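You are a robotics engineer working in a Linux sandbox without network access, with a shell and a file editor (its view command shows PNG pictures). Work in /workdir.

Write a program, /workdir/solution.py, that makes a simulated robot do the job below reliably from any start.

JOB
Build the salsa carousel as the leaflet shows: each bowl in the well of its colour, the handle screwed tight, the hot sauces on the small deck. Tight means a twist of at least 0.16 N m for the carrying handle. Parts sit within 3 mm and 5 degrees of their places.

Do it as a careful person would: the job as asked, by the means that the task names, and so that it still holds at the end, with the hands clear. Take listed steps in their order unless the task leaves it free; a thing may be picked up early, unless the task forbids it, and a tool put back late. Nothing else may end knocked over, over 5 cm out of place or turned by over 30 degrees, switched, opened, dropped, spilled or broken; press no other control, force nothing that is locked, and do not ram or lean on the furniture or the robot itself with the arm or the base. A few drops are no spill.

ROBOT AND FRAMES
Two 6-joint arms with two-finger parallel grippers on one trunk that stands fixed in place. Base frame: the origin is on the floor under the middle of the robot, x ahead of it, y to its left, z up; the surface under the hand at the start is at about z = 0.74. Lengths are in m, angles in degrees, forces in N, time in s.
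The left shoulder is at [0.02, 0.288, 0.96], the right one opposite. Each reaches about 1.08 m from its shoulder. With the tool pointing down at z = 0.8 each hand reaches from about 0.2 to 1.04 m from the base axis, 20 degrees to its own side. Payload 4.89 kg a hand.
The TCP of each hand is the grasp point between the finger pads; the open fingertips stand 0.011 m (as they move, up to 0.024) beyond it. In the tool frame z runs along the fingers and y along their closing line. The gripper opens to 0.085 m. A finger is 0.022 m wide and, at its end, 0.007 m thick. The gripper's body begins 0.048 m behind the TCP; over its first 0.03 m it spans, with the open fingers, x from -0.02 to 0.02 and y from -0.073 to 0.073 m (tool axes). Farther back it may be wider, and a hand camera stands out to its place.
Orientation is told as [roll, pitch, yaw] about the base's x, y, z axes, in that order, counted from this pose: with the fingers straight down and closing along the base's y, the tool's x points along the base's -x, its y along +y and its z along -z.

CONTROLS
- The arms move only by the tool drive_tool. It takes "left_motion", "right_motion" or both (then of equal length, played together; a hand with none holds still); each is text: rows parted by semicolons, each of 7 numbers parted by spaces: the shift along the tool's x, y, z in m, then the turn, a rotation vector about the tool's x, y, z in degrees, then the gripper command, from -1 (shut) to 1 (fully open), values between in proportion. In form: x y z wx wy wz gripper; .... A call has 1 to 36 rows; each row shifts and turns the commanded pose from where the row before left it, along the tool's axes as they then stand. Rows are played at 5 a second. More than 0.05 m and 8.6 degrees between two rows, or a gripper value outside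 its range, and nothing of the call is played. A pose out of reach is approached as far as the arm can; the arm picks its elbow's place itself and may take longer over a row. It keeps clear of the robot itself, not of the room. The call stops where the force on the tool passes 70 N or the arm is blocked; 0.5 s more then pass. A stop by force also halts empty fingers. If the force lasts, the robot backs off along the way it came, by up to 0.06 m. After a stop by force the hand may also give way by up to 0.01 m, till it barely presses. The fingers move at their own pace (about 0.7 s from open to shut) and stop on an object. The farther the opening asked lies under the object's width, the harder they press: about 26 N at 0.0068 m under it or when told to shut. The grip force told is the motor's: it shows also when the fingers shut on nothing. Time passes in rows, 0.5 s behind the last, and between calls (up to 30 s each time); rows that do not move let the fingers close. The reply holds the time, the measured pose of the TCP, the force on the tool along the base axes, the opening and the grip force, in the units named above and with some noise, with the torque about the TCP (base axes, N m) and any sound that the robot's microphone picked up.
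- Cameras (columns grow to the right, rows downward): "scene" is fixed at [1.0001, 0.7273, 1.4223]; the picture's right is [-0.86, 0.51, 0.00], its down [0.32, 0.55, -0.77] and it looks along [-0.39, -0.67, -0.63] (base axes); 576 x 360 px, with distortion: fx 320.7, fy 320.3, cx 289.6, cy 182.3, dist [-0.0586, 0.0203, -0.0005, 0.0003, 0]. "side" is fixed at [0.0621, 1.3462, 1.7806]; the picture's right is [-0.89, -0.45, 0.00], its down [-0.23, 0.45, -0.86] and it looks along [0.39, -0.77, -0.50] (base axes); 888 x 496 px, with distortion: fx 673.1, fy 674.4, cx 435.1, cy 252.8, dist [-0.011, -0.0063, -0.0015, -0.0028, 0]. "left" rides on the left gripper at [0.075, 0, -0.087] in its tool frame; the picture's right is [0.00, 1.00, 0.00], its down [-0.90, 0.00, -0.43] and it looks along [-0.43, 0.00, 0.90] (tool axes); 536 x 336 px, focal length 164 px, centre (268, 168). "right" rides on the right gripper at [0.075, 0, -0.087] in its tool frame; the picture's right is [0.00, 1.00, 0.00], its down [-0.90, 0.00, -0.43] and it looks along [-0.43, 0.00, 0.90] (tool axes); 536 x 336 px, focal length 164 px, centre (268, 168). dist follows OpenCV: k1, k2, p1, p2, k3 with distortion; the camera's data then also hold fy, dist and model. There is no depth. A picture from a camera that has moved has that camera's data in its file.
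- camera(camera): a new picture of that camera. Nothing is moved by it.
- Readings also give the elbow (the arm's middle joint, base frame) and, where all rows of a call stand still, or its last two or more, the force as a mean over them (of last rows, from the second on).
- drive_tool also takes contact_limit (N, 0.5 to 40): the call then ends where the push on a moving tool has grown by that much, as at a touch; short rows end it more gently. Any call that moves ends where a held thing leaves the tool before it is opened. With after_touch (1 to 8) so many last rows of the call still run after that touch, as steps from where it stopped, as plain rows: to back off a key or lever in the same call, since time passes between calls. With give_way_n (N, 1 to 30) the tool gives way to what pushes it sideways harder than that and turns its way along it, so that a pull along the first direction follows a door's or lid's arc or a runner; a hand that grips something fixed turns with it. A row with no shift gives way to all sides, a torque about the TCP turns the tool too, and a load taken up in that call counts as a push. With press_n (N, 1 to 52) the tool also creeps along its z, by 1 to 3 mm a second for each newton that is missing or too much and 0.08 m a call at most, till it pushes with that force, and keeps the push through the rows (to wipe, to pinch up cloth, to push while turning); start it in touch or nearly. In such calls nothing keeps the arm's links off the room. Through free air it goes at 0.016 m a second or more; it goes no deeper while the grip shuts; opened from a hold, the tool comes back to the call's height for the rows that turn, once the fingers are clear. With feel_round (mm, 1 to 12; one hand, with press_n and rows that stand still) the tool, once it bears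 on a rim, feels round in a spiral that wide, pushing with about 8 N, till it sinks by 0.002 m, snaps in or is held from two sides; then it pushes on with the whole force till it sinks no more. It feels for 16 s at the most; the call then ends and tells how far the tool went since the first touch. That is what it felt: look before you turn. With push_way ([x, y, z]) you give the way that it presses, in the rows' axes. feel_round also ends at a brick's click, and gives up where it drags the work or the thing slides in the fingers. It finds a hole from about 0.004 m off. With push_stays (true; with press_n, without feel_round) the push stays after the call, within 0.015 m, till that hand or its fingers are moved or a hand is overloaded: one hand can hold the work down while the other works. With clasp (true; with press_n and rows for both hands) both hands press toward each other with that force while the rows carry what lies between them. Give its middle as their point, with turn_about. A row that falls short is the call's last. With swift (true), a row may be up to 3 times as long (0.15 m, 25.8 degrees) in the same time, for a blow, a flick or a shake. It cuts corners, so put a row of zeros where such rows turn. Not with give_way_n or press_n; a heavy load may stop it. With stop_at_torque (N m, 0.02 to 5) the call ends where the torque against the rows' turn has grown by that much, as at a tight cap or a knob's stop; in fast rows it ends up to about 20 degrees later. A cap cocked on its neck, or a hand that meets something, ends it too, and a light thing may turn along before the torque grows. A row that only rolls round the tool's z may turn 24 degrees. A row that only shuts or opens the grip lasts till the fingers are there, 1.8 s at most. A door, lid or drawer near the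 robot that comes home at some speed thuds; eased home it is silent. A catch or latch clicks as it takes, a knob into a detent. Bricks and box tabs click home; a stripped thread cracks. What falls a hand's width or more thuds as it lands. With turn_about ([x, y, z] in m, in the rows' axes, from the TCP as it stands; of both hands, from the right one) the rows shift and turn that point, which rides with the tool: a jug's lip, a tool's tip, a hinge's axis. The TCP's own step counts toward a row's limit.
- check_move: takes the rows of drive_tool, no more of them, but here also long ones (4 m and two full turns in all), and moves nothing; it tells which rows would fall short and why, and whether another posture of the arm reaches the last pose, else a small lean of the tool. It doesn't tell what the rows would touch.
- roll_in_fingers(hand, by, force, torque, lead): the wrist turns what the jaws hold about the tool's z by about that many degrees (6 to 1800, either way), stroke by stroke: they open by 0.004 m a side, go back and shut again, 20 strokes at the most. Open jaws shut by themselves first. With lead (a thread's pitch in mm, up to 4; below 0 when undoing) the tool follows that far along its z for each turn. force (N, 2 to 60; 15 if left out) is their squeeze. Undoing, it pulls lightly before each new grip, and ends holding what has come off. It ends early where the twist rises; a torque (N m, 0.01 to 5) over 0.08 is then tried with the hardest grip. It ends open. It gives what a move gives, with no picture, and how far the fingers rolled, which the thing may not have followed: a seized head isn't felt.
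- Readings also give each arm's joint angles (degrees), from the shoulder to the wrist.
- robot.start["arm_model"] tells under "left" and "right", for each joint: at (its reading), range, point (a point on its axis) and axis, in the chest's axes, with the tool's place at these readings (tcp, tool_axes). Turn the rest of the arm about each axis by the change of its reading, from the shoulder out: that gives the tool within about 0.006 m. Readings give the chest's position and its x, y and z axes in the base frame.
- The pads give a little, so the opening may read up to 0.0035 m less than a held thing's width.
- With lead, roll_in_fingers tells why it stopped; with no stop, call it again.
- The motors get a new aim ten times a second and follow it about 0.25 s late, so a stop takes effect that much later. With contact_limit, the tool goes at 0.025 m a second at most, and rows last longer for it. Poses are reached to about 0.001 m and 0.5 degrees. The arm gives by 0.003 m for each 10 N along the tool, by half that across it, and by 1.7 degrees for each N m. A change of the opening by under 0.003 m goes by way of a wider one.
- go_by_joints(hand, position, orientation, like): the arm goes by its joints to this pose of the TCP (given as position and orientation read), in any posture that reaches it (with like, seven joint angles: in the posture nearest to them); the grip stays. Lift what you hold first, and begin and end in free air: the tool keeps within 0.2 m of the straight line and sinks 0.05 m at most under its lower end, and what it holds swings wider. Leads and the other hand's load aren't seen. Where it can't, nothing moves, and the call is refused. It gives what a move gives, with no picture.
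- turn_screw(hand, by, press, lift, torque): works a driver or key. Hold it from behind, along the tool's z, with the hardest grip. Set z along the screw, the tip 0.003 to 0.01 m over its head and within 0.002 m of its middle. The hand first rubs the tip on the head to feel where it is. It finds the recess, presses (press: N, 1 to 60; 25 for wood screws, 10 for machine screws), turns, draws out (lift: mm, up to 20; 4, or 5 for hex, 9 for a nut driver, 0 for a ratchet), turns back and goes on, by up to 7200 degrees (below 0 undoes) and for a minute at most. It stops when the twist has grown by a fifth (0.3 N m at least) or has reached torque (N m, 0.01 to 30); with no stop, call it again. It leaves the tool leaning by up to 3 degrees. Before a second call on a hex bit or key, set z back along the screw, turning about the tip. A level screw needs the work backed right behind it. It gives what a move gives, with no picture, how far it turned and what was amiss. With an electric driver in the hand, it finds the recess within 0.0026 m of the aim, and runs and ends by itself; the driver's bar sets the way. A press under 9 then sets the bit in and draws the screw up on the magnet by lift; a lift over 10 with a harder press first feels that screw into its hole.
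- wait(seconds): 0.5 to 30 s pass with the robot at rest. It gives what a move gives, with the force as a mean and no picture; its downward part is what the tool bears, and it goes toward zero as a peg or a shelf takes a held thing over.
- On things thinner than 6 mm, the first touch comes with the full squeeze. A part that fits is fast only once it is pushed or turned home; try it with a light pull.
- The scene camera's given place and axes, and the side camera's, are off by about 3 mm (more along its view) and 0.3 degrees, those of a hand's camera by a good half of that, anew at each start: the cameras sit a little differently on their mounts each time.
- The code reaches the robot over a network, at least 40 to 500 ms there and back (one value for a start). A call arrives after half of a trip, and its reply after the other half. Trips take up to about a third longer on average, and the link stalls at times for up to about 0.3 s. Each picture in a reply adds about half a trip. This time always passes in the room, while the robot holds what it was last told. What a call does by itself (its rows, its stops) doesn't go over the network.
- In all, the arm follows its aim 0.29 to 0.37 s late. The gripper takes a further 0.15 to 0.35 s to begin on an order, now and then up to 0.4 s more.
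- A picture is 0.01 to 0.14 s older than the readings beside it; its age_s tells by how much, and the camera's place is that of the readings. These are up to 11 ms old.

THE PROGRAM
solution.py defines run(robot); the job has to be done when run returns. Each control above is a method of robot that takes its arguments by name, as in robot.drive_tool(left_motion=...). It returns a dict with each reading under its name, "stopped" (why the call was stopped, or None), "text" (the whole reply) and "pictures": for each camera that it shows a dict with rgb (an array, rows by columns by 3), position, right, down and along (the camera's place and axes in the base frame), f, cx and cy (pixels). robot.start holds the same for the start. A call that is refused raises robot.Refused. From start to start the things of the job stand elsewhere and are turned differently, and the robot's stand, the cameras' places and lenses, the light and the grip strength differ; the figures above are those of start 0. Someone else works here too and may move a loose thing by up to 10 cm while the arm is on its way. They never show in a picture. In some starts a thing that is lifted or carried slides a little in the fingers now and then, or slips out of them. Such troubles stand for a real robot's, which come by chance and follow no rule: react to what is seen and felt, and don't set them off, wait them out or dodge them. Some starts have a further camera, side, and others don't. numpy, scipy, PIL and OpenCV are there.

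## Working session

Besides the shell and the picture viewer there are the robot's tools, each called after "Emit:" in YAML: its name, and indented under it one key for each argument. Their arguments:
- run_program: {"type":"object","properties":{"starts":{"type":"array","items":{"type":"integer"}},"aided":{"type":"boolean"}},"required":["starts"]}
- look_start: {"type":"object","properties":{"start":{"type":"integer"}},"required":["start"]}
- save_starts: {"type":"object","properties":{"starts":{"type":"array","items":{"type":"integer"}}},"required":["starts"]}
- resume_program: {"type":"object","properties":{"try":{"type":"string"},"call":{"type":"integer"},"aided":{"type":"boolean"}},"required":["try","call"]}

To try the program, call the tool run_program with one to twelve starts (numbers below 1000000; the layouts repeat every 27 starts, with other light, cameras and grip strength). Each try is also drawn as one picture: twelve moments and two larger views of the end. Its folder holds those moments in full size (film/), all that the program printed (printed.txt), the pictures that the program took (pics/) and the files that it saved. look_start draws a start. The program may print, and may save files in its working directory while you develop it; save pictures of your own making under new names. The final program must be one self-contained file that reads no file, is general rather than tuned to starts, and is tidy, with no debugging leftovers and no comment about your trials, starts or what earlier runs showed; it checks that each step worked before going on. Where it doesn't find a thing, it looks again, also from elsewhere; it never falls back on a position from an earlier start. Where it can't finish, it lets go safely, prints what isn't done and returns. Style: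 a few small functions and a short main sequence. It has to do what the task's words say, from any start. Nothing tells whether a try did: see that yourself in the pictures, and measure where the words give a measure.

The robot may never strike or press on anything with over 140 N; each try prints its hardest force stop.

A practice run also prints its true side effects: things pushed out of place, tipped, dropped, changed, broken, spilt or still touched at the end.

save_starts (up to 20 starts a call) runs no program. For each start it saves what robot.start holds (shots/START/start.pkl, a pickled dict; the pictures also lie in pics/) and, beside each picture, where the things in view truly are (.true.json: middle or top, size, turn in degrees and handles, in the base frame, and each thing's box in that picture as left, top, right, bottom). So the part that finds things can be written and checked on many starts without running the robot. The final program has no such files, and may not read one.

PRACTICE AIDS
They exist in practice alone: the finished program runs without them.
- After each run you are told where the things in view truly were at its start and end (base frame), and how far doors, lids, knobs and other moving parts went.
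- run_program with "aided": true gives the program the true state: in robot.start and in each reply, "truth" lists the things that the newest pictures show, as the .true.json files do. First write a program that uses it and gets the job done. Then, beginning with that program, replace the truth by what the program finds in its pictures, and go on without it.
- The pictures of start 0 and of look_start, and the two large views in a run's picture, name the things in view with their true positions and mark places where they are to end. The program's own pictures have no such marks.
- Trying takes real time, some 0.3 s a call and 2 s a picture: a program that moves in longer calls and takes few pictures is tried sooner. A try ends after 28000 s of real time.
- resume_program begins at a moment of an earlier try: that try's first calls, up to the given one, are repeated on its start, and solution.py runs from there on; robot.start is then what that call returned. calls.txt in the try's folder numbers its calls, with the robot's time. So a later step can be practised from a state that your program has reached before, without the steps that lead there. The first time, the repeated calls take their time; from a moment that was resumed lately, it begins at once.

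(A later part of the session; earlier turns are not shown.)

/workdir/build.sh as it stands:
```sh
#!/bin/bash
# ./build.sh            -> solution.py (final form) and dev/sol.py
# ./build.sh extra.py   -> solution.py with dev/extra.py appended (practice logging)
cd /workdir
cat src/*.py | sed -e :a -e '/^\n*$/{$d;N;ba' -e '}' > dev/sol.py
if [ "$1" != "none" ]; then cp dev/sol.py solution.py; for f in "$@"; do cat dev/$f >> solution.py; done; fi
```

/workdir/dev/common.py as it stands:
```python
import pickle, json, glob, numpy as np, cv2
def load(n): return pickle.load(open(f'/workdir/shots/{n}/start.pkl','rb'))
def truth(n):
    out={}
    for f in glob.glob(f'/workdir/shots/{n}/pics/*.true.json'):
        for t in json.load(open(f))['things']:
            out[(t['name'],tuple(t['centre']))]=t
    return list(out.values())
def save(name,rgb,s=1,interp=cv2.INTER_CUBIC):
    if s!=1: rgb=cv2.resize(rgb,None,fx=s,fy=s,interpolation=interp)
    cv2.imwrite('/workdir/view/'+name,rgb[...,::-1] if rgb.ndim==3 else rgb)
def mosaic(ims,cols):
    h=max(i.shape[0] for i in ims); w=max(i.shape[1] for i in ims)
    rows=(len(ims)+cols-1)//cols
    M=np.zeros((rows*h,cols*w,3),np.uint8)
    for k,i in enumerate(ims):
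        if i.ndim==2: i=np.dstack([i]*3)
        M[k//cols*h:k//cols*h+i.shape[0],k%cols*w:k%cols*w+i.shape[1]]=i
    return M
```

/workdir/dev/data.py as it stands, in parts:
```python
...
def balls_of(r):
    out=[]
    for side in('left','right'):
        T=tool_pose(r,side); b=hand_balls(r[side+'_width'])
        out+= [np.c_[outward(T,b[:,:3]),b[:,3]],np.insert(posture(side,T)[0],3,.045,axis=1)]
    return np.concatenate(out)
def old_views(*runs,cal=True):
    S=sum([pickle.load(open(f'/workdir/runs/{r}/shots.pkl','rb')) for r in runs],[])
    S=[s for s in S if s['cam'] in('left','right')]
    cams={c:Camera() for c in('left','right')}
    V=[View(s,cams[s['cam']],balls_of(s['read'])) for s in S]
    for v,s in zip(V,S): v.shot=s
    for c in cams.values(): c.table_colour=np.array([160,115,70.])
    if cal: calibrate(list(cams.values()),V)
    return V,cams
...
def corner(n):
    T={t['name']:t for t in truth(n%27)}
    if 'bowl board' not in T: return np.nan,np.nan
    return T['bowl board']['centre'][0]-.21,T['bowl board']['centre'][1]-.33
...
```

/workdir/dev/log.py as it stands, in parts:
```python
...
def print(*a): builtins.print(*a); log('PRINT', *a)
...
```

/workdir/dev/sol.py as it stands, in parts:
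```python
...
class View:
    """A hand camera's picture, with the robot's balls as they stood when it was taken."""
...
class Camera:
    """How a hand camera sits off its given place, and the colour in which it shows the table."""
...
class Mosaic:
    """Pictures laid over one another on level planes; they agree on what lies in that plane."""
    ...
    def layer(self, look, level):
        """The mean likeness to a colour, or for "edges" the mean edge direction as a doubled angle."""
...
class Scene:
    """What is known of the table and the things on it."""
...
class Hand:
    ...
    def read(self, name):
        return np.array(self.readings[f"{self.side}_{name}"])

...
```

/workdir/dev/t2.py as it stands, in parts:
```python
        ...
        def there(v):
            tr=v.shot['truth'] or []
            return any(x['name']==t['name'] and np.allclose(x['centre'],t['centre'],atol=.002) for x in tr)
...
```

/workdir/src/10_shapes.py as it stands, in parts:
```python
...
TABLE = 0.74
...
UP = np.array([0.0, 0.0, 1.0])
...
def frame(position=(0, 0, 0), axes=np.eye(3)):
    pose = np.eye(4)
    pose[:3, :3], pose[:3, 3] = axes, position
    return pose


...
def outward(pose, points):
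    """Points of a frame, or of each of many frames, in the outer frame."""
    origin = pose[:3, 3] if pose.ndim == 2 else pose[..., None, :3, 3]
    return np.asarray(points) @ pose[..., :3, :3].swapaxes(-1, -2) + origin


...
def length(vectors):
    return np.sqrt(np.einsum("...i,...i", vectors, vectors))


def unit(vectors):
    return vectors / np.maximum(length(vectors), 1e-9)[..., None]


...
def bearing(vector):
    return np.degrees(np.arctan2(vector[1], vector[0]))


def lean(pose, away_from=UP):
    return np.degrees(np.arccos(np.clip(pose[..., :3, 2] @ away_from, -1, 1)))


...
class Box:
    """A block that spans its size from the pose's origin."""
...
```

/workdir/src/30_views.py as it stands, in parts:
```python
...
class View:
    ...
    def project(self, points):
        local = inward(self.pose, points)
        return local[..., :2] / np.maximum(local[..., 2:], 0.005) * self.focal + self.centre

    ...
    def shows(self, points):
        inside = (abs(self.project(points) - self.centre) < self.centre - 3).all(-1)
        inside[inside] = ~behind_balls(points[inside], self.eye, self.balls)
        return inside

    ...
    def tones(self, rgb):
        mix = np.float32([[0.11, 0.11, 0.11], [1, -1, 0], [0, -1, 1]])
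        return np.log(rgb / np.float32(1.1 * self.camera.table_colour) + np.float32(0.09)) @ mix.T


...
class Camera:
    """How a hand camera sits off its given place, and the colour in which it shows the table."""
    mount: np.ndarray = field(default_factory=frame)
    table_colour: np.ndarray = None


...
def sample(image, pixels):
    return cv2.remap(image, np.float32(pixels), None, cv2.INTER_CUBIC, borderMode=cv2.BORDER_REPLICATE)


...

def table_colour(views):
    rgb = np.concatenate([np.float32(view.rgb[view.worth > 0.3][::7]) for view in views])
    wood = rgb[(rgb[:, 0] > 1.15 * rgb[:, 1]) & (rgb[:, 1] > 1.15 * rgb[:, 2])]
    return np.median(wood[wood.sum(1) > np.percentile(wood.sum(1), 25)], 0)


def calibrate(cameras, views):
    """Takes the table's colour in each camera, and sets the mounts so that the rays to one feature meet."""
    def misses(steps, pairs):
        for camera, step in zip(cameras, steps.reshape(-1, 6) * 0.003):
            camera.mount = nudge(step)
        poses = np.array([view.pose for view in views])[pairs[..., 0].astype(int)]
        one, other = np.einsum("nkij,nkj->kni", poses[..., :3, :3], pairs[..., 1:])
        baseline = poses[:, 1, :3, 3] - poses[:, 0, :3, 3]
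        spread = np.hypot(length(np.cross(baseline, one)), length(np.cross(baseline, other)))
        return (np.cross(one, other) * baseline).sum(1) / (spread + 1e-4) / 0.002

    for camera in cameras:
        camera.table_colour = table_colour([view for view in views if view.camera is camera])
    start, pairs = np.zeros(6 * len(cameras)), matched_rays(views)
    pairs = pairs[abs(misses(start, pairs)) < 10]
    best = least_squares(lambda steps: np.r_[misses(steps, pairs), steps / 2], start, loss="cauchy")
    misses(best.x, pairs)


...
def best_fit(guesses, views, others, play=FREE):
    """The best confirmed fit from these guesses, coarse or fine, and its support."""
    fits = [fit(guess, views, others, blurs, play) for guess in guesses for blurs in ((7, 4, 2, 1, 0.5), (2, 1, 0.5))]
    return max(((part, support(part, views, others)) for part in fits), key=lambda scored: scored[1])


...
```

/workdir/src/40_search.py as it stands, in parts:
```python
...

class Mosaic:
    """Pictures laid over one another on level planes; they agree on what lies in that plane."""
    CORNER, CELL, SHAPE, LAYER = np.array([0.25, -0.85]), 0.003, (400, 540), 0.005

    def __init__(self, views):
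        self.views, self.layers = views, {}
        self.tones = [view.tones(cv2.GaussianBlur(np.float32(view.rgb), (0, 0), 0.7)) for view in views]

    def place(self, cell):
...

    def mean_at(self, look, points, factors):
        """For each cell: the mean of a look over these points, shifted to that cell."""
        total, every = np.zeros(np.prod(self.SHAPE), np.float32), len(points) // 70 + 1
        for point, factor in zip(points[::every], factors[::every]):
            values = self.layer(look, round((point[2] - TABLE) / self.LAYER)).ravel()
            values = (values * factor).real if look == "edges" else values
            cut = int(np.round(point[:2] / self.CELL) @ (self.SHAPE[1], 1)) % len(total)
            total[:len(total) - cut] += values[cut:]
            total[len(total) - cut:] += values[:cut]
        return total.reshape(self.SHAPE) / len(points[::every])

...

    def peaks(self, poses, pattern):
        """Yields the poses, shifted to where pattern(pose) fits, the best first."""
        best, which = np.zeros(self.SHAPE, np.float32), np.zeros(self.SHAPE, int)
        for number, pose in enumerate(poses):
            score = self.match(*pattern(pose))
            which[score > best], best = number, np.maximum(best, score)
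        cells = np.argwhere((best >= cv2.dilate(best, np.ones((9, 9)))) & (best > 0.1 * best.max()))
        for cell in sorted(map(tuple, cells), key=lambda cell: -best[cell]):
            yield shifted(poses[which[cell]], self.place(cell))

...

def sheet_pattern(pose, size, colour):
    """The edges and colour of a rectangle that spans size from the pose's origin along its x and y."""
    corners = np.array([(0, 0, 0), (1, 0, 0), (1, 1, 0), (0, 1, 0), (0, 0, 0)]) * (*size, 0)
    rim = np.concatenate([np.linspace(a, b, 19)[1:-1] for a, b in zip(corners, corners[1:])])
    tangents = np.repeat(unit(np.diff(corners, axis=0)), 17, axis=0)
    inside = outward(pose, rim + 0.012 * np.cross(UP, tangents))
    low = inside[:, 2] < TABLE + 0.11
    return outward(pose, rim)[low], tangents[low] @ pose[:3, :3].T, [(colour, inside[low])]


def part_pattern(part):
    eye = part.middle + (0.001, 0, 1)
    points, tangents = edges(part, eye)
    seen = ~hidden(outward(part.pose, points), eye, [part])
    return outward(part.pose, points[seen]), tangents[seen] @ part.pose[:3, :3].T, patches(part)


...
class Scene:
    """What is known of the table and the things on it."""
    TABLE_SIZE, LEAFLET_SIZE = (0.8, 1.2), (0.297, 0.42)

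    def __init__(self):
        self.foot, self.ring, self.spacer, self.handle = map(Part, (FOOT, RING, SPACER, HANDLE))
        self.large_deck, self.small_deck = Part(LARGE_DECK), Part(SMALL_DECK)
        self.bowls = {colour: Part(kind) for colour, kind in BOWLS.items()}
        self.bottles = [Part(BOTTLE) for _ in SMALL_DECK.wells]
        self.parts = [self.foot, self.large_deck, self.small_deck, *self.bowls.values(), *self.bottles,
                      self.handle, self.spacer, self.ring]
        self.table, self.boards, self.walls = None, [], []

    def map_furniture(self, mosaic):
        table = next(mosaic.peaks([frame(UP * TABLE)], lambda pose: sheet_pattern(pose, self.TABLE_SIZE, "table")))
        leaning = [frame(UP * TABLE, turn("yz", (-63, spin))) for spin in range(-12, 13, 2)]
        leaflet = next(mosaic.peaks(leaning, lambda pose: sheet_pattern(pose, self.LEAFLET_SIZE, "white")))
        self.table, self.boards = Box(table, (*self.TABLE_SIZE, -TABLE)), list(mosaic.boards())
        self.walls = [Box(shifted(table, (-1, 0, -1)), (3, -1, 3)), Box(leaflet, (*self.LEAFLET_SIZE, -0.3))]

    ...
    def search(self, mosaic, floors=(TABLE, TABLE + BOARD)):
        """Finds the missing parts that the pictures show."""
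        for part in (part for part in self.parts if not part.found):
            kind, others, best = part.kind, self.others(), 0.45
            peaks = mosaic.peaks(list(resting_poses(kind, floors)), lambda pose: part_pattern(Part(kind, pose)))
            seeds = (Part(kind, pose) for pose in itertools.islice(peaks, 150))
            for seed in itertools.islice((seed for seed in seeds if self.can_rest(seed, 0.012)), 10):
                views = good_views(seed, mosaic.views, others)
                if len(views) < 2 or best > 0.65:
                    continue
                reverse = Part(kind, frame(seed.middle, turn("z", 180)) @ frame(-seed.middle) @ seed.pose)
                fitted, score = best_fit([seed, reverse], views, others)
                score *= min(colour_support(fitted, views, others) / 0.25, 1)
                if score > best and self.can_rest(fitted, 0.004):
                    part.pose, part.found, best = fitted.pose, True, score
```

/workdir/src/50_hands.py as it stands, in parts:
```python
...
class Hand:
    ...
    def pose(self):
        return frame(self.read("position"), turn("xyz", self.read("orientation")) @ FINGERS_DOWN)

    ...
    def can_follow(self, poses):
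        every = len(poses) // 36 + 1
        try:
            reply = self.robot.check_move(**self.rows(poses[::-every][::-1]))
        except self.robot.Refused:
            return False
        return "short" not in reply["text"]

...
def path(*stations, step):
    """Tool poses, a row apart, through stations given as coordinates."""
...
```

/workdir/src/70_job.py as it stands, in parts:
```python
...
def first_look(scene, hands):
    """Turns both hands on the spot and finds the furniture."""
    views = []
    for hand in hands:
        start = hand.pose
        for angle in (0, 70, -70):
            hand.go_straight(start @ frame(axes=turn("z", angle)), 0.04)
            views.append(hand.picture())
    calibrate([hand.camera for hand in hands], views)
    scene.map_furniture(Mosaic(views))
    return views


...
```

Emit:
run_program:
  starts: [44,40]
  aided: true

```text
start 44: the program ran to its end; ended at 122 s after 84 calls; force stops 0; side effects: none; picture: runs/012_start44/film.png
truly, at the start (base frame, m): carousel foot middle [0.765, -0.087, 0.823], turned -105.0 degrees; bearing ring middle [0.653, -0.628, 0.745], turned -88.0 degrees; large deck middle [0.783, 0.295, 0.768], turned -89.0 degrees; spacer tube middle [0.912, -0.354, 0.751], turned 79.0 degrees; small deck middle [0.781, -0.333, 0.767], turned -91.0 degrees; red salsa bowl middle [0.516, -0.343, 0.764], turned 48.0 degrees; green salsa bowl middle [0.567, -0.53, 0.768], turned -55.0 degrees; yellow salsa bowl middle [0.65, -0.287, 0.768], turned 74.0 degrees; blue salsa bowl middle [0.798, -0.537, 0.768], turned 175.0 degrees; hot sauce bottle middle [0.552, -0.042, 0.788], turned -97.0 degrees; hot sauce bottle middle [0.829, 0.094, 0.798], turned -163.0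 degrees; hot sauce bottle middle [0.573, 0.303, 0.798], turned 52.0 degrees; carrying handle middle [0.654, -0.469, 0.798], turned 138.0 degrees; deck board middle [0.705, 0.198, 0.745], turned -86.0 degrees; bowl board middle [0.7, -0.401, 0.75], turned -91.0 degrees
truly, at the end (base frame, m): carousel foot middle [0.765, -0.087, 0.823], turned -105.0 degrees; bearing ring middle [0.653, -0.628, 0.745], turned -88.0 degrees; large deck middle [0.783, 0.295, 0.768], turned -89.0 degrees; spacer tube middle [0.912, -0.354, 0.751], turned 79.0 degrees; small deck middle [0.781, -0.333, 0.767], turned -91.0 degrees; red salsa bowl middle [0.516, -0.343, 0.764], turned 48.0 degrees; green salsa bowl middle [0.567, -0.53, 0.768], turned -55.0 degrees; yellow salsa bowl middle [0.65, -0.287, 0.768], turned 74.0 degrees; blue salsa bowl middle [0.798, -0.537, 0.768], turned 175.0 degrees; hot sauce bottle middle [0.552, -0.042, 0.788], turned -97.0 degrees; hot sauce bottle middle [0.829, 0.094, 0.798], turned -163.0 degrees; hot sauce bottle middle [0.573, 0.303, 0.798], turned 52.0 degrees; carrying handle middle [0.654, -0.469, 0.798], turned 138.0 degrees; carousel leaflet middle [1.012, -0.059, 0.873], turned -88.0 degrees; bowl board middle [0.7, -0.401, 0.75], turned -91.0 degrees
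END calls 84 pics 27 real 166 cpu 35

start 40: the program ran to its end; ended at 73 s after 39 calls; force stops 0; side effects: none; picture: runs/012_start40/film.png
truly, at the start (base frame, m): carousel foot middle [0.848, 0.0, 0.823], turned -90.0 degrees; bearing ring middle [1.051, -0.402, 0.745], turned -83.0 degrees; large deck middle [0.886, 0.351, 0.768], turned 170.0 degrees; spacer tube middle [0.793, -0.466, 0.765], turned -12.0 degrees; small deck middle [0.889, -0.176, 0.767], turned 159.0 degrees; red salsa bowl middle [0.67, -0.406, 0.768], turned 102.0 degrees; green salsa bowl middle [0.864, -0.497, 0.758], turned -130.0 degrees; yellow salsa bowl middle [0.647, -0.139, 0.765], turned 108.0 degrees; blue salsa bowl middle [0.696, -0.502, 0.758], turned 47.0 degrees; hot sauce bottle middle [0.739, 0.11, 0.788], turned 89.0 degrees; hot sauce bottle middle [0.805, 0.143, 0.788], turned -117.0 degrees; hot sauce bottle middle [0.665, 0.399, 0.798], turned 100.0 degrees; carrying handle middle [0.761, -0.345, 0.798], turned 104.0 degrees; deck board middle [0.813, 0.29, 0.745], turned -90.0 degrees; bowl board middle [0.813, -0.3, 0.75], turned -90.0 degrees
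truly, at the end (base frame, m): carousel foot middle [0.848, 0.0, 0.823], turned -90.0 degrees; bearing ring middle [1.051, -0.402, 0.745], turned -83.0 degrees; large deck middle [0.886, 0.351, 0.768], turned 170.0 degrees; spacer tube middle [0.793, -0.466, 0.765], turned -12.0 degrees; small deck middle [0.889, -0.176, 0.767], turned 159.0 degrees; red salsa bowl middle [0.67, -0.406, 0.768], turned 102.0 degrees; green salsa bowl middle [0.864, -0.497, 0.758], turned -130.0 degrees; yellow salsa bowl middle [0.647, -0.139, 0.765], turned 108.0 degrees; blue salsa bowl middle [0.696, -0.502, 0.758], turned 47.0 degrees; hot sauce bottle middle [0.739, 0.11, 0.788], turned 89.0 degrees; hot sauce bottle middle [0.805, 0.143, 0.788], turned -117.0 degrees; hot sauce bottle middle [0.665, 0.399, 0.798], turned 100.0 degrees; carrying handle middle [0.761, -0.345, 0.798], turned 104.0 degrees; bowl board middle [0.813, -0.3, 0.75], turned -90.0 degrees; carousel leaflet middle [1.109, -0.012, 0.873], turned -92.0 degrees
END calls 39 pics 12 real 93 cpu 22
```

```bash
cd /workdir; cut -c1-700 runs/012_start40/log.txt | grep -v picture | tail -36; grep search runs/012_start44/log.txt
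```

```text
   1     1   l drive 1x 0mm  [ 644.2   58.6 1004.9] [0. 0. 0.] F [-0.4  0.5 -0.2] Tz -0.02 w 0.0852 0.1  
   3     4   l drive 9x 0mm  [ 644.2   58.5 1005. ] [ -0.1   0.  -70.3] F [-0.7 -0.3 -0.1] Tz -0.01 w 0.0852 0.1  
   5     9   l drive 18x 0mm  [ 644.3   58.4 1005.2] [ 0.  -0.1 70.3] F [-0.4  0.4  0.6] Tz 0.0 w 0.0852 0.1  
   7    11   r drive 1x 0mm  [ 479.1 -371.3  992.4] [0. 0. 0.] F [0.2 0.  0.2] Tz -0.01 w 0.0853 0.1  
   9    14   r drive 9x 0mm  [ 479.1 -371.3  992.3] [ -0.1   0.  -70.2] F [-0.2  1.   0. ] Tz 0.01 w 0.0853 0.0  
  11    19   r drive 18x 0mm  [ 479.1 -371.2  992.4] [ 0.1 -0.1 70. ] F [ 0.1  0.5 -0.5] Tz -0.01 w 0.0853 0.0  
  12    19 SWEEP
  14    23   r drive 9x 190mm  [ 359.  -254.1 1080.1] [-0.3 -0.1  0.1] F [-0.3  0.2 -0.3] Tz 0.03 w 0.0853 0.1  
  16    29   l drive 23x 424mm  [981.3 313.6 971. ] [ 45.9 -22.4 -69.8] F [-0.8  0.3 -0.2] Tz 0.02 w 0.0852 0.1  
  19    33   l drive 10x 76mm  [1007.3  378.1  938.8] [ -0.1 -35.4   0.1] F [-0.1 -0.3  0.6] Tz 0.01 w 0.0852 0.1  
  22    36   l drive 8x 272mm  [948.5 646.1 960.4] [-31.1 -16.3  64.6] F [-0.1 -0.3 -0.8] Tz -0.02 w 0.0852 0.2  
  25    41   l drive 17x 137mm  [981.5 508.7 969.5] [ 45.9 -22.3 -69.4] F [-0.4  0.3 -0.2] Tz 0.01 w 0.0852 0.0  
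  28    46   l drive 16x 634mm  [ 360.7  452.2 1080.9] [-0.1 -0.3 -0.3] F [-0.1  0.3 -0.3] Tz 0.03 w 0.0852 0.0  
  30    50   r drive 15x 595mm  [ 938.9 -311.3  954.4] [  0.4 -49.9 -30.4] F [0.4 0.2 0.6] Tz 0.02 w 0.0853 0.1  
  33    53   r drive 3x 105mm  [1028.5 -287.6 1000.9] [ -0.6 -49.9 -29.5] F [ 0.2  0.4 -0.2] Tz -0.01 w 0.0853 0.1  
  34    53   search foot            [849.5  -1.4 738.1] lean 0.6 TRUE err [ 0.7 -1.2 -1.4] tilt 0
  34    53   search large deck      [886.3 349.5 747.8] lean 0.5 TRUE err [ 0.5 -1.5 -2.2] tilt 0
  34    53   search small deck      [ 886.7 -175.2  752.5] lean 0.7 TRUE err [-2.1  0.7  2.5] tilt 0
  34    53   search blue bowl       LOST
  34    53   search yellow bowl     [ 648.  -148.5  745.1] lean 27.3 TRUE err [ 0.3 -1.1 -3.7] tilt 25
  34    53   search green bowl      [ 863.3 -499.   738. ] lean 3.0 TRUE err [ 0.2 -2.4 -1.8] tilt 0
  34    53   search red bowl        [ 670.1 -408.3  747.2] lean 2.7 TRUE err [ 0.4 -3.1 -2.6] tilt 0
  34    53   search hot sauce       [806.8 141.8 738.3] lean 1.0 TRUE err [ 0.9 -1.3 -1.7] tilt 0
  34    53   search hot sauce       [739.7 109.2 739.6] lean 0.6 TRUE err [ 0.3 -1.1 -0.4] tilt 0
  34    53   search hot sauce       [667.8 400.  749. ] lean 2.2 TRUE err [ 2.2 -0.7 -1. ] tilt 0
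  34    53   search carrying handle [ 762.  -348.6  749.2] lean 1.9 TRUE err [ 0.2 -2.3 -0.7] tilt 0
  34    53   search spacer tube     LOST
  34    53   search bearing ring    LOST
  35    53 {'stopped': None, 'text': 'right hand would fall short: row 2, 3, 4, 5 (row 2: joint 3 at its end (1 is at the shoulder); short by 0.017 m and 8.0 degrees; no clear posture reaches the last pose from here)', 'right hand would fall short': 'row 2, 3, 4, 5 (row 2: joint 3 at its end (1 is at the shoulder); short by 0.017 m and 8.0 degrees; no clear posture reaches the last pose from here)', 'truth': [{'name': 'carousel foot', 'centre': [0.848, 0.0, 0.823], 'size': [0.16, 0.16, 0.167], 'yaw': -90.0, 'tilt': 0, 'foot_top_z': [0.74, 0.907]}, {'name': 'bearing ring', 'centre': [1.051, -0.402, 0.745], 'size': [0.05, 0.05, 0.01], 'yaw': -83.0, 'tilt': 0, 'foot_top_z': [0.74, 0.75]}, {'nam
  36    53 {'stopped': None, 'text': 'right hand would fall short: row 12, 13 (row 12: joint 3 at its end (1 is at the shoulder); short by 0.04 m and 2.0 degrees; no clear posture reaches the last pose from here; it does with the tool turned by [30.0, 0.0, 0.0] degrees about the base axes)', 'right hand would fall short': 'row 12, 13 (row 12: joint 3 at its end (1 is at the shoulder); short by 0.04 m and 2.0 degrees; no clear posture reaches the last pose from here; it does with the tool turned by [30.0, 0.0, 0.0] degrees about the base axes)', 'truth': [{'name': 'carousel foot', 'centre': [0.848, 0.0, 0.823], 'size': [0.16, 0.16, 0.167], 'yaw': -90.0, 'tilt': 0, 'foot_top_z': [0.74, 0.907]}
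  37    53 {'stopped': None, 'text': 'every row is in reach', 'every row is in reach': '', 'truth': [{'name': 'carousel foot', 'centre': [0.848, 0.0, 0.823], 'size': [0.16, 0.16, 0.167], 'yaw': -90.0, 'tilt': 0, 'foot_top_z': [0.74, 0.907]}, {'name': 'bearing ring', 'centre': [1.051, -0.402, 0.745], 'size': [0.05, 0.05, 0.01], 'yaw': -83.0, 'tilt': 0, 'foot_top_z': [0.74, 0.75]}, {'name': 'large deck', 'centre': [0.886, 0.351, 0.768], 'size': [0.22, 0.22, 0.036], 'yaw': 170.0, 'tilt': 0, 'foot_top_z': [0.75, 0.786]}, {'name': 'spacer tube', 'centre': [0.793, -0.466, 0.765], 'size': [0.024, 0.024, 0.05], 'yaw': -12.0, 'tilt': 0, 'foot_top_z': [0.74, 0.79]}, {'name': 'small deck', 'centre': [0
  38    53 {'stopped': None, 'text': 'every row is in reach', 'every row is in reach': '', 'truth': [{'name': 'carousel foot', 'centre': [0.848, 0.0, 0.823], 'size': [0.16, 0.16, 0.167], 'yaw': -90.0, 'tilt': 0, 'foot_top_z': [0.74, 0.907]}, {'name': 'bearing ring', 'centre': [1.051, -0.402, 0.745], 'size': [0.05, 0.05, 0.01], 'yaw': -83.0, 'tilt': 0, 'foot_top_z': [0.74, 0.75]}, {'name': 'large deck', 'centre': [0.886, 0.351, 0.768], 'size': [0.22, 0.22, 0.036], 'yaw': 170.0, 'tilt': 0, 'foot_top_z': [0.75, 0.786]}, {'name': 'spacer tube', 'centre': [0.793, -0.466, 0.765], 'size': [0.024, 0.024, 0.05], 'yaw': -12.0, 'tilt': 0, 'foot_top_z': [0.74, 0.79]}, {'name': 'small deck', 'centre': [0
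  39    53 {'stopped': None, 'text': 'right hand would fall short: row 17 (row 17: joint 6 at its end (1 is at the shoulder); short by 0.012 m and 5.0 degrees; another posture of the arm reaches the last pose)', 'right hand would fall short': 'row 17 (row 17: joint 6 at its end (1 is at the shoulder); short by 0.012 m and 5.0 degrees; another posture of the arm reaches the last pose)', 'truth': [{'name': 'carousel foot', 'centre': [0.848, 0.0, 0.823], 'size': [0.16, 0.16, 0.167], 'yaw': -90.0, 'tilt': 0, 'foot_top_z': [0.74, 0.907]}, {'name': 'bearing ring', 'centre': [1.051, -0.402, 0.745], 'size': [0.05, 0.05, 0.01], 'yaw': -83.0, 'tilt': 0, 'foot_top_z': [0.74, 0.75]}, {'name': 'large dec
  39    53 PRINT END calls 39 pics 12 real 93 cpu 22
  79    96   search foot            [765.1 -86.6 740.2] lean 0.1 TRUE err [-0.2  0.3  0.7] tilt 0
  79    96   search large deck      LOST
  79    96   search small deck      [ 781.3 -332.5  751.1] lean 0.1 TRUE err [0.3 0.5 1.1] tilt 0
  79    96   search blue bowl       [ 798.4 -536.3  750.2] lean 2.2 TRUE err [0.7 0.  0.4] tilt 0
  79    96   search yellow bowl     [ 650.2 -287.1  750.1] lean 1.7 TRUE err [ 0.5 -0.6  0.3] tilt 0
  79    96   search green bowl      [ 567.5 -530.2  750.6] lean 2.1 TRUE err [ 0.6 -0.9  0.8] tilt 0
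  79    96   search red bowl        [ 522.4 -343.   746.9] lean 20.5 TRUE err [ 0.1 -0.7  0. ] tilt 20
  79    96   search hot sauce       [572.6 303.3 750.4] lean 0.2 TRUE err [-0.4  0.1  0.4] tilt 0
  79    96   search hot sauce       [829.5  93.3 750.1] lean 0.5 TRUE err [ 0.2 -0.4  0.1] tilt 0
  79    96   search hot sauce       [551.7 -41.3 740.5] lean 0.4 TRUE err [-0.3  0.4  0.5] tilt 0
  79    96   search carrying handle [ 653.9 -469.3  750.9] lean 0.1 TRUE err [-0.1 -0.2  1. ] tilt 0
  79    96   search spacer tube     [ 887.7 -349.2  751.3] lean 89.9 TRUE err [0.1 0.2 0.3] tilt 90
  79    96   search bearing ring    [ 652.6 -627.7  739.8] lean 0.5 TRUE err [-0.3  0.4 -0.2] tilt 0
```

```bash
cd /workdir/dev; python3 - <<'EOF'
p='/workdir/dev/data.py'
s=open(p).read()
s=s.replace("def old_views(*runs,cal=True):","def old_views(*runs,cal=True,sel=slice(None)):").replace("    cams={c:Camera()","    S=S[sel]\n    for s in S:\n        if s['rgb'].ndim<3: s['rgb']=cv2.imdecode(s['rgb'],1)\n    cams={c:Camera()")
s+='''
class Try:
    def __init__(s,name):
        s.S=pickle.load(open(glob.glob(f'/workdir/runs/{name}/shots.pkl')[0],'rb')); s.cams={k:Camera(*v) for k,v in s.S[-1]['mounts'].items()}
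    def view(s,i):
        p=dict(s.S[i]); p['rgb']=cv2.imdecode(p['rgb'],1); v=View(p,s.cams[p['cam']],balls_of(p['read'])); v.shot=p; return v
    def scene(s,i):
        sc=Scene(); p=s.S[i]
        for q,(a,b,c) in zip(sc.parts,p['parts']): q.pose,q.found,q.built_in=a,b,c
        (sc.table,),sc.boards,sc.walls=[[Box(*b) for b in g] for g in p['furniture']]
        return sc
'''
open(p,'w').write(s)
EOF
cat > t1.py <<'EOF'
from data import *
ims=[]
for r in('012_start40','012_start44'):
    V,cams=old_views(r,sel=slice(6)); M=Mosaic(V); print([c.table_colour for c in cams.values()])
    ims+=[np.uint8(255*abs(M.layer(*a))) for a in(('edges',0),('table',0),('board',0))]
save('a.png',mosaic(ims,3),.8)
EOF
python3 t1.py
```

```text
[array([129., 107.,  71.], dtype=float32), array([82., 66., 41.], dtype=float32)]
[array([123.,  96.,  62.], dtype=float32), array([116.,  93.,  57.], dtype=float32)]
```

View /workdir/view/a.png

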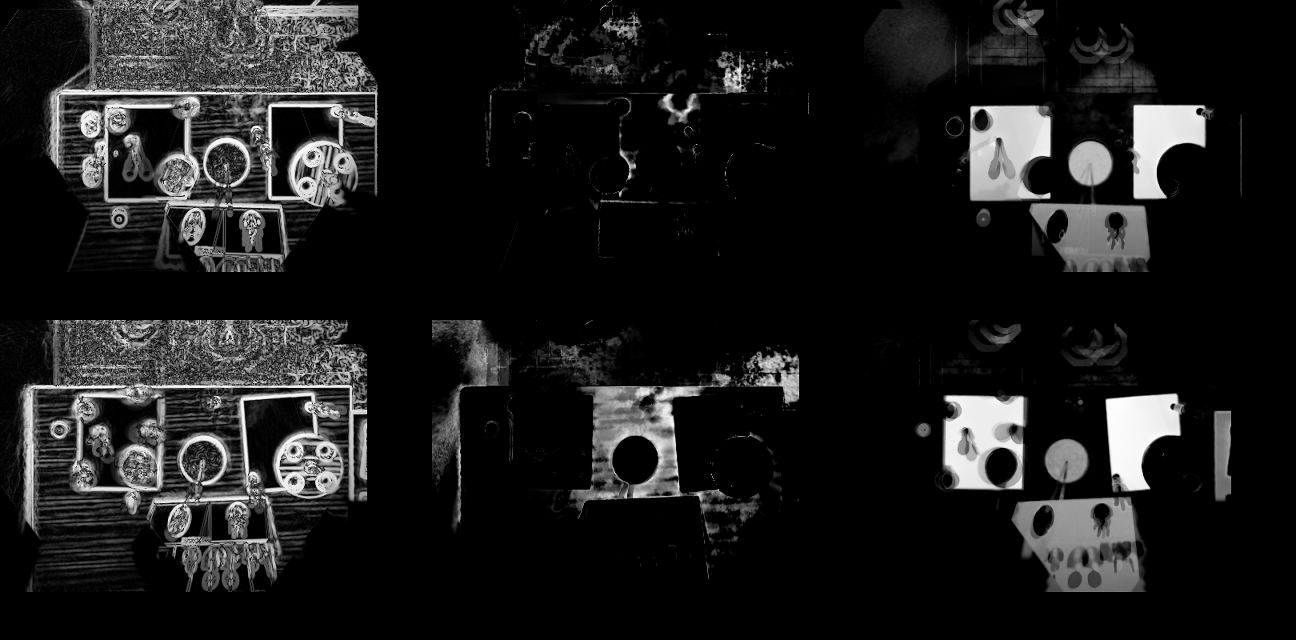

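```bash
cd /workdir && python3 - <<'EOF'
def sub(p,*pairs):
    p='/workdir/'+p; s=open(p).read()
    for a,b in zip(pairs[::2],pairs[1::2]):
        assert s.count(a)>=1,a
        s=s.replace(a,b)
    open(p,'w').write(s)
open('/workdir/dev/ed.py','w').write('''def sub(p,*pairs):
    p='/workdir/'+p; s=open(p).read()
    for a,b in zip(pairs[::2],pairs[1::2]):
        assert s.count(a)>=1,a
        s=s.replace(a,b)
    open(p,'w').write(s)
def between(p,a,b,new):
    p='/workdir/'+p; s=open(p).read(); i=s.index(a); j=s.index(b,i+1) if b else len(s)
    open(p,'w').write(s[:i]+new+s[j:])
''')
import sys; sys.path.insert(0,'dev')
from ed import *
between('src/40_search.py','    def mean_at','    def peaks','''    def mean_at(self, look, points, factors=None):
        """For each cell: the mean of a look over these points, shifted to that cell."""
        total, numbers = np.zeros(self.SHAPE, np.float32), range(0, len(points), len(points) // 70 + 1)
        for number in numbers:
            offset = np.int32(np.round(points[number, :2] / self.CELL))
            source, target = (tuple(map(slice, np.maximum(way, 0), self.SHAPE + way)) for way in (offset, -offset))
            values = self.layer(look, round((points[number, 2] - TABLE) / self.LAYER))[source]
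            total[target] += values if factors is None else (values * factors[number]).real
        return total / len(numbers)

    def match(self, points, tangents, areas=()):
        """For each cell: how well these edges and coloured areas fit when shifted there."""
        outline = self.mean_at("edges", points, -np.complex64(tangents[:, 0] - 1j * tangents[:, 1]) ** 2)
        colour = np.mean([self.mean_at(colour, spots) for colour, spots in areas] or [1], 0)
        return np.maximum(outline, 0) * np.float32(colour + 0.15)

''')
between('src/40_search.py','def sheet_pattern','def part_pattern','''def rectangle(size):
    """Points and tangents round a rectangle that spans size from the origin."""
    corners = np.array([(0, 0, 0), (1, 0, 0), (1, 1, 0), (0, 1, 0), (0, 0, 0)]) * (*size, 0)
    points = np.concatenate([np.linspace(a, b, 19)[1:-1] for a, b in zip(corners, corners[1:])])
    return points, np.repeat(unit(np.diff(corners, axis=0)), 17, axis=0)


def table_pattern(pose):
    points, tangents = rectangle(TABLE_SIZE)
    return outward(pose, points), tangents


def leaflet_pattern(pose):
    points, tangents = rectangle(LEAFLET_SIZE)
    low = points[:, 0] < 0.12
    margin = outward(pose, points + 0.012 * np.cross(UP, tangents))
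    return outward(pose, points[low]), tangents[low] @ pose[:3, :3].T, [("white", margin[low])]


''')
sub('src/40_search.py','    TABLE_SIZE, LEAFLET_SIZE = (0.8, 1.2), (0.297, 0.42)\n','',
 'lambda pose: sheet_pattern(pose, self.TABLE_SIZE, "table")','table_pattern','lambda pose: sheet_pattern(pose, self.LEAFLET_SIZE, "white")','leaflet_pattern','self.TABLE_SIZE','TABLE_SIZE','self.LEAFLET_SIZE','LEAFLET_SIZE',
 'class Mosaic:','TABLE_SIZE, LEAFLET_SIZE = (0.8, 1.2), (0.297, 0.42)\n\n\nclass Mosaic:',
 'best_fit([seed, reverse], views','best_fit([seed, reverse] if lean(seed.pose) > 10 else [seed], views')
between('src/30_views.py','def table_colour','    def misses','''def table_colour(views, table):
    spots = outward(table.pose, np.mgrid[0.02:0.5:0.02, 0.1:1.2:0.02, :1].reshape(3, -1).T)
    seen = [(view, spots[view.shows(spots) & (length(spots - view.eye) < 0.45)]) for view in views]
    rgb = np.concatenate([sample(view.rgb, view.project(near)[None])[0] for view, near in seen if len(near)])
    return np.median(rgb[(rgb[:, 0] > 1.12 * rgb[:, 1]) & (rgb[:, 1] > 1.12 * rgb[:, 2])], 0)


def calibrate(cameras, views, table):
    """Takes the table's colour in each camera, and sets the mounts so that the rays to one feature meet."""
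''')
sub('src/30_views.py','view.camera is camera])','view.camera is camera], table)','table_colour: np.ndarray = None','table_colour: tuple = (150, 120, 80)','np.float32(1.1 * self.camera.table_colour)','np.float32(self.camera.table_colour) / np.float32(1.1)')
sub('src/70_job.py','''    calibrate([hand.camera for hand in hands], views)
    scene.map_furniture(Mosaic(views))''','''    scene.map_furniture(Mosaic(views))''','for hand in hands], views)','for hand in hands], views, scene.table)')
sub('src/50_hands.py','"short" not in','"fall short" not in')
sub('dev/data.py',"    if cal: calibrate(list(cams.values()),V)","    if cal: calibrate(list(cams.values()),V,Box(next(Mosaic(V).peaks([frame(UP*TABLE)],table_pattern)),1))")
EOF
./build.sh none; cd dev; cat > t1.py <<'EOF'
from data import *
for n in range(27):
    s=load(n); V=[View(s['pictures'][c],Camera(),balls_of(s)) for c in('left','right')]
    S=Scene(); S.map_furniture(Mosaic(V)); L=S.walls[1].pose
    print(n,np.int32((S.table.pose[:2,3]-np.nan_to_num(corner(n)))*1000),np.int32((outward(L,(0,.21,0))-S.table.pose[:3,3])[:2]*1000),'%.0f'%bearing(L[:3,0]),end=' | ' if n%3<2 else '\n')
EOF
python3 t1.py
```

```text
0 [ -7 -12] [420 675] 0 | 1 [-3 -3] [422 608] -4 | 2 [ 546 -681] [430 659] 2
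3 [ 19 -32] [421 641] -2 | 4 [-6 -1] [420 576] 0 | 5 [-6 -5] [  25 1010] 2
6 [-8 -1] [ 51 459] 0 | 7 [ 10 -35] [412 632] 2 | 8 [ 499 -733] [421 674] 2
9 [-4 -7] [ 50 449] -4 | 10 [-4 -4] [415 686] 2 | 11 [  -5 -125] [418 797] 2
12 [5 1] [ 49 992] -2 | 13 [ -4 -10] [ 43 998] 2 | 14 [ -7 -11] [419 677] -4
15 [  3 -11] [418 635] -2 | 16 [-3 -4] [ 41 390] 0 | 17 [ 9 -1] [ 30 998] 4
18 [   1 -140] [417 747] 0 | 19 [-7 -5] [ 43 995] 2 | 20 [-2 -4] [418 617] 2
21 [-5 -8] [409 635] 2 | 22 [-5 -8] [408 651] 0 | 23 [-6 -5] [408 639] 0
24 [-4 -5] [  0 603] 0 | 25 [ 2 -3] [ 33 995] 4 | 26 [-4 -3] [  39 1020] 0
```

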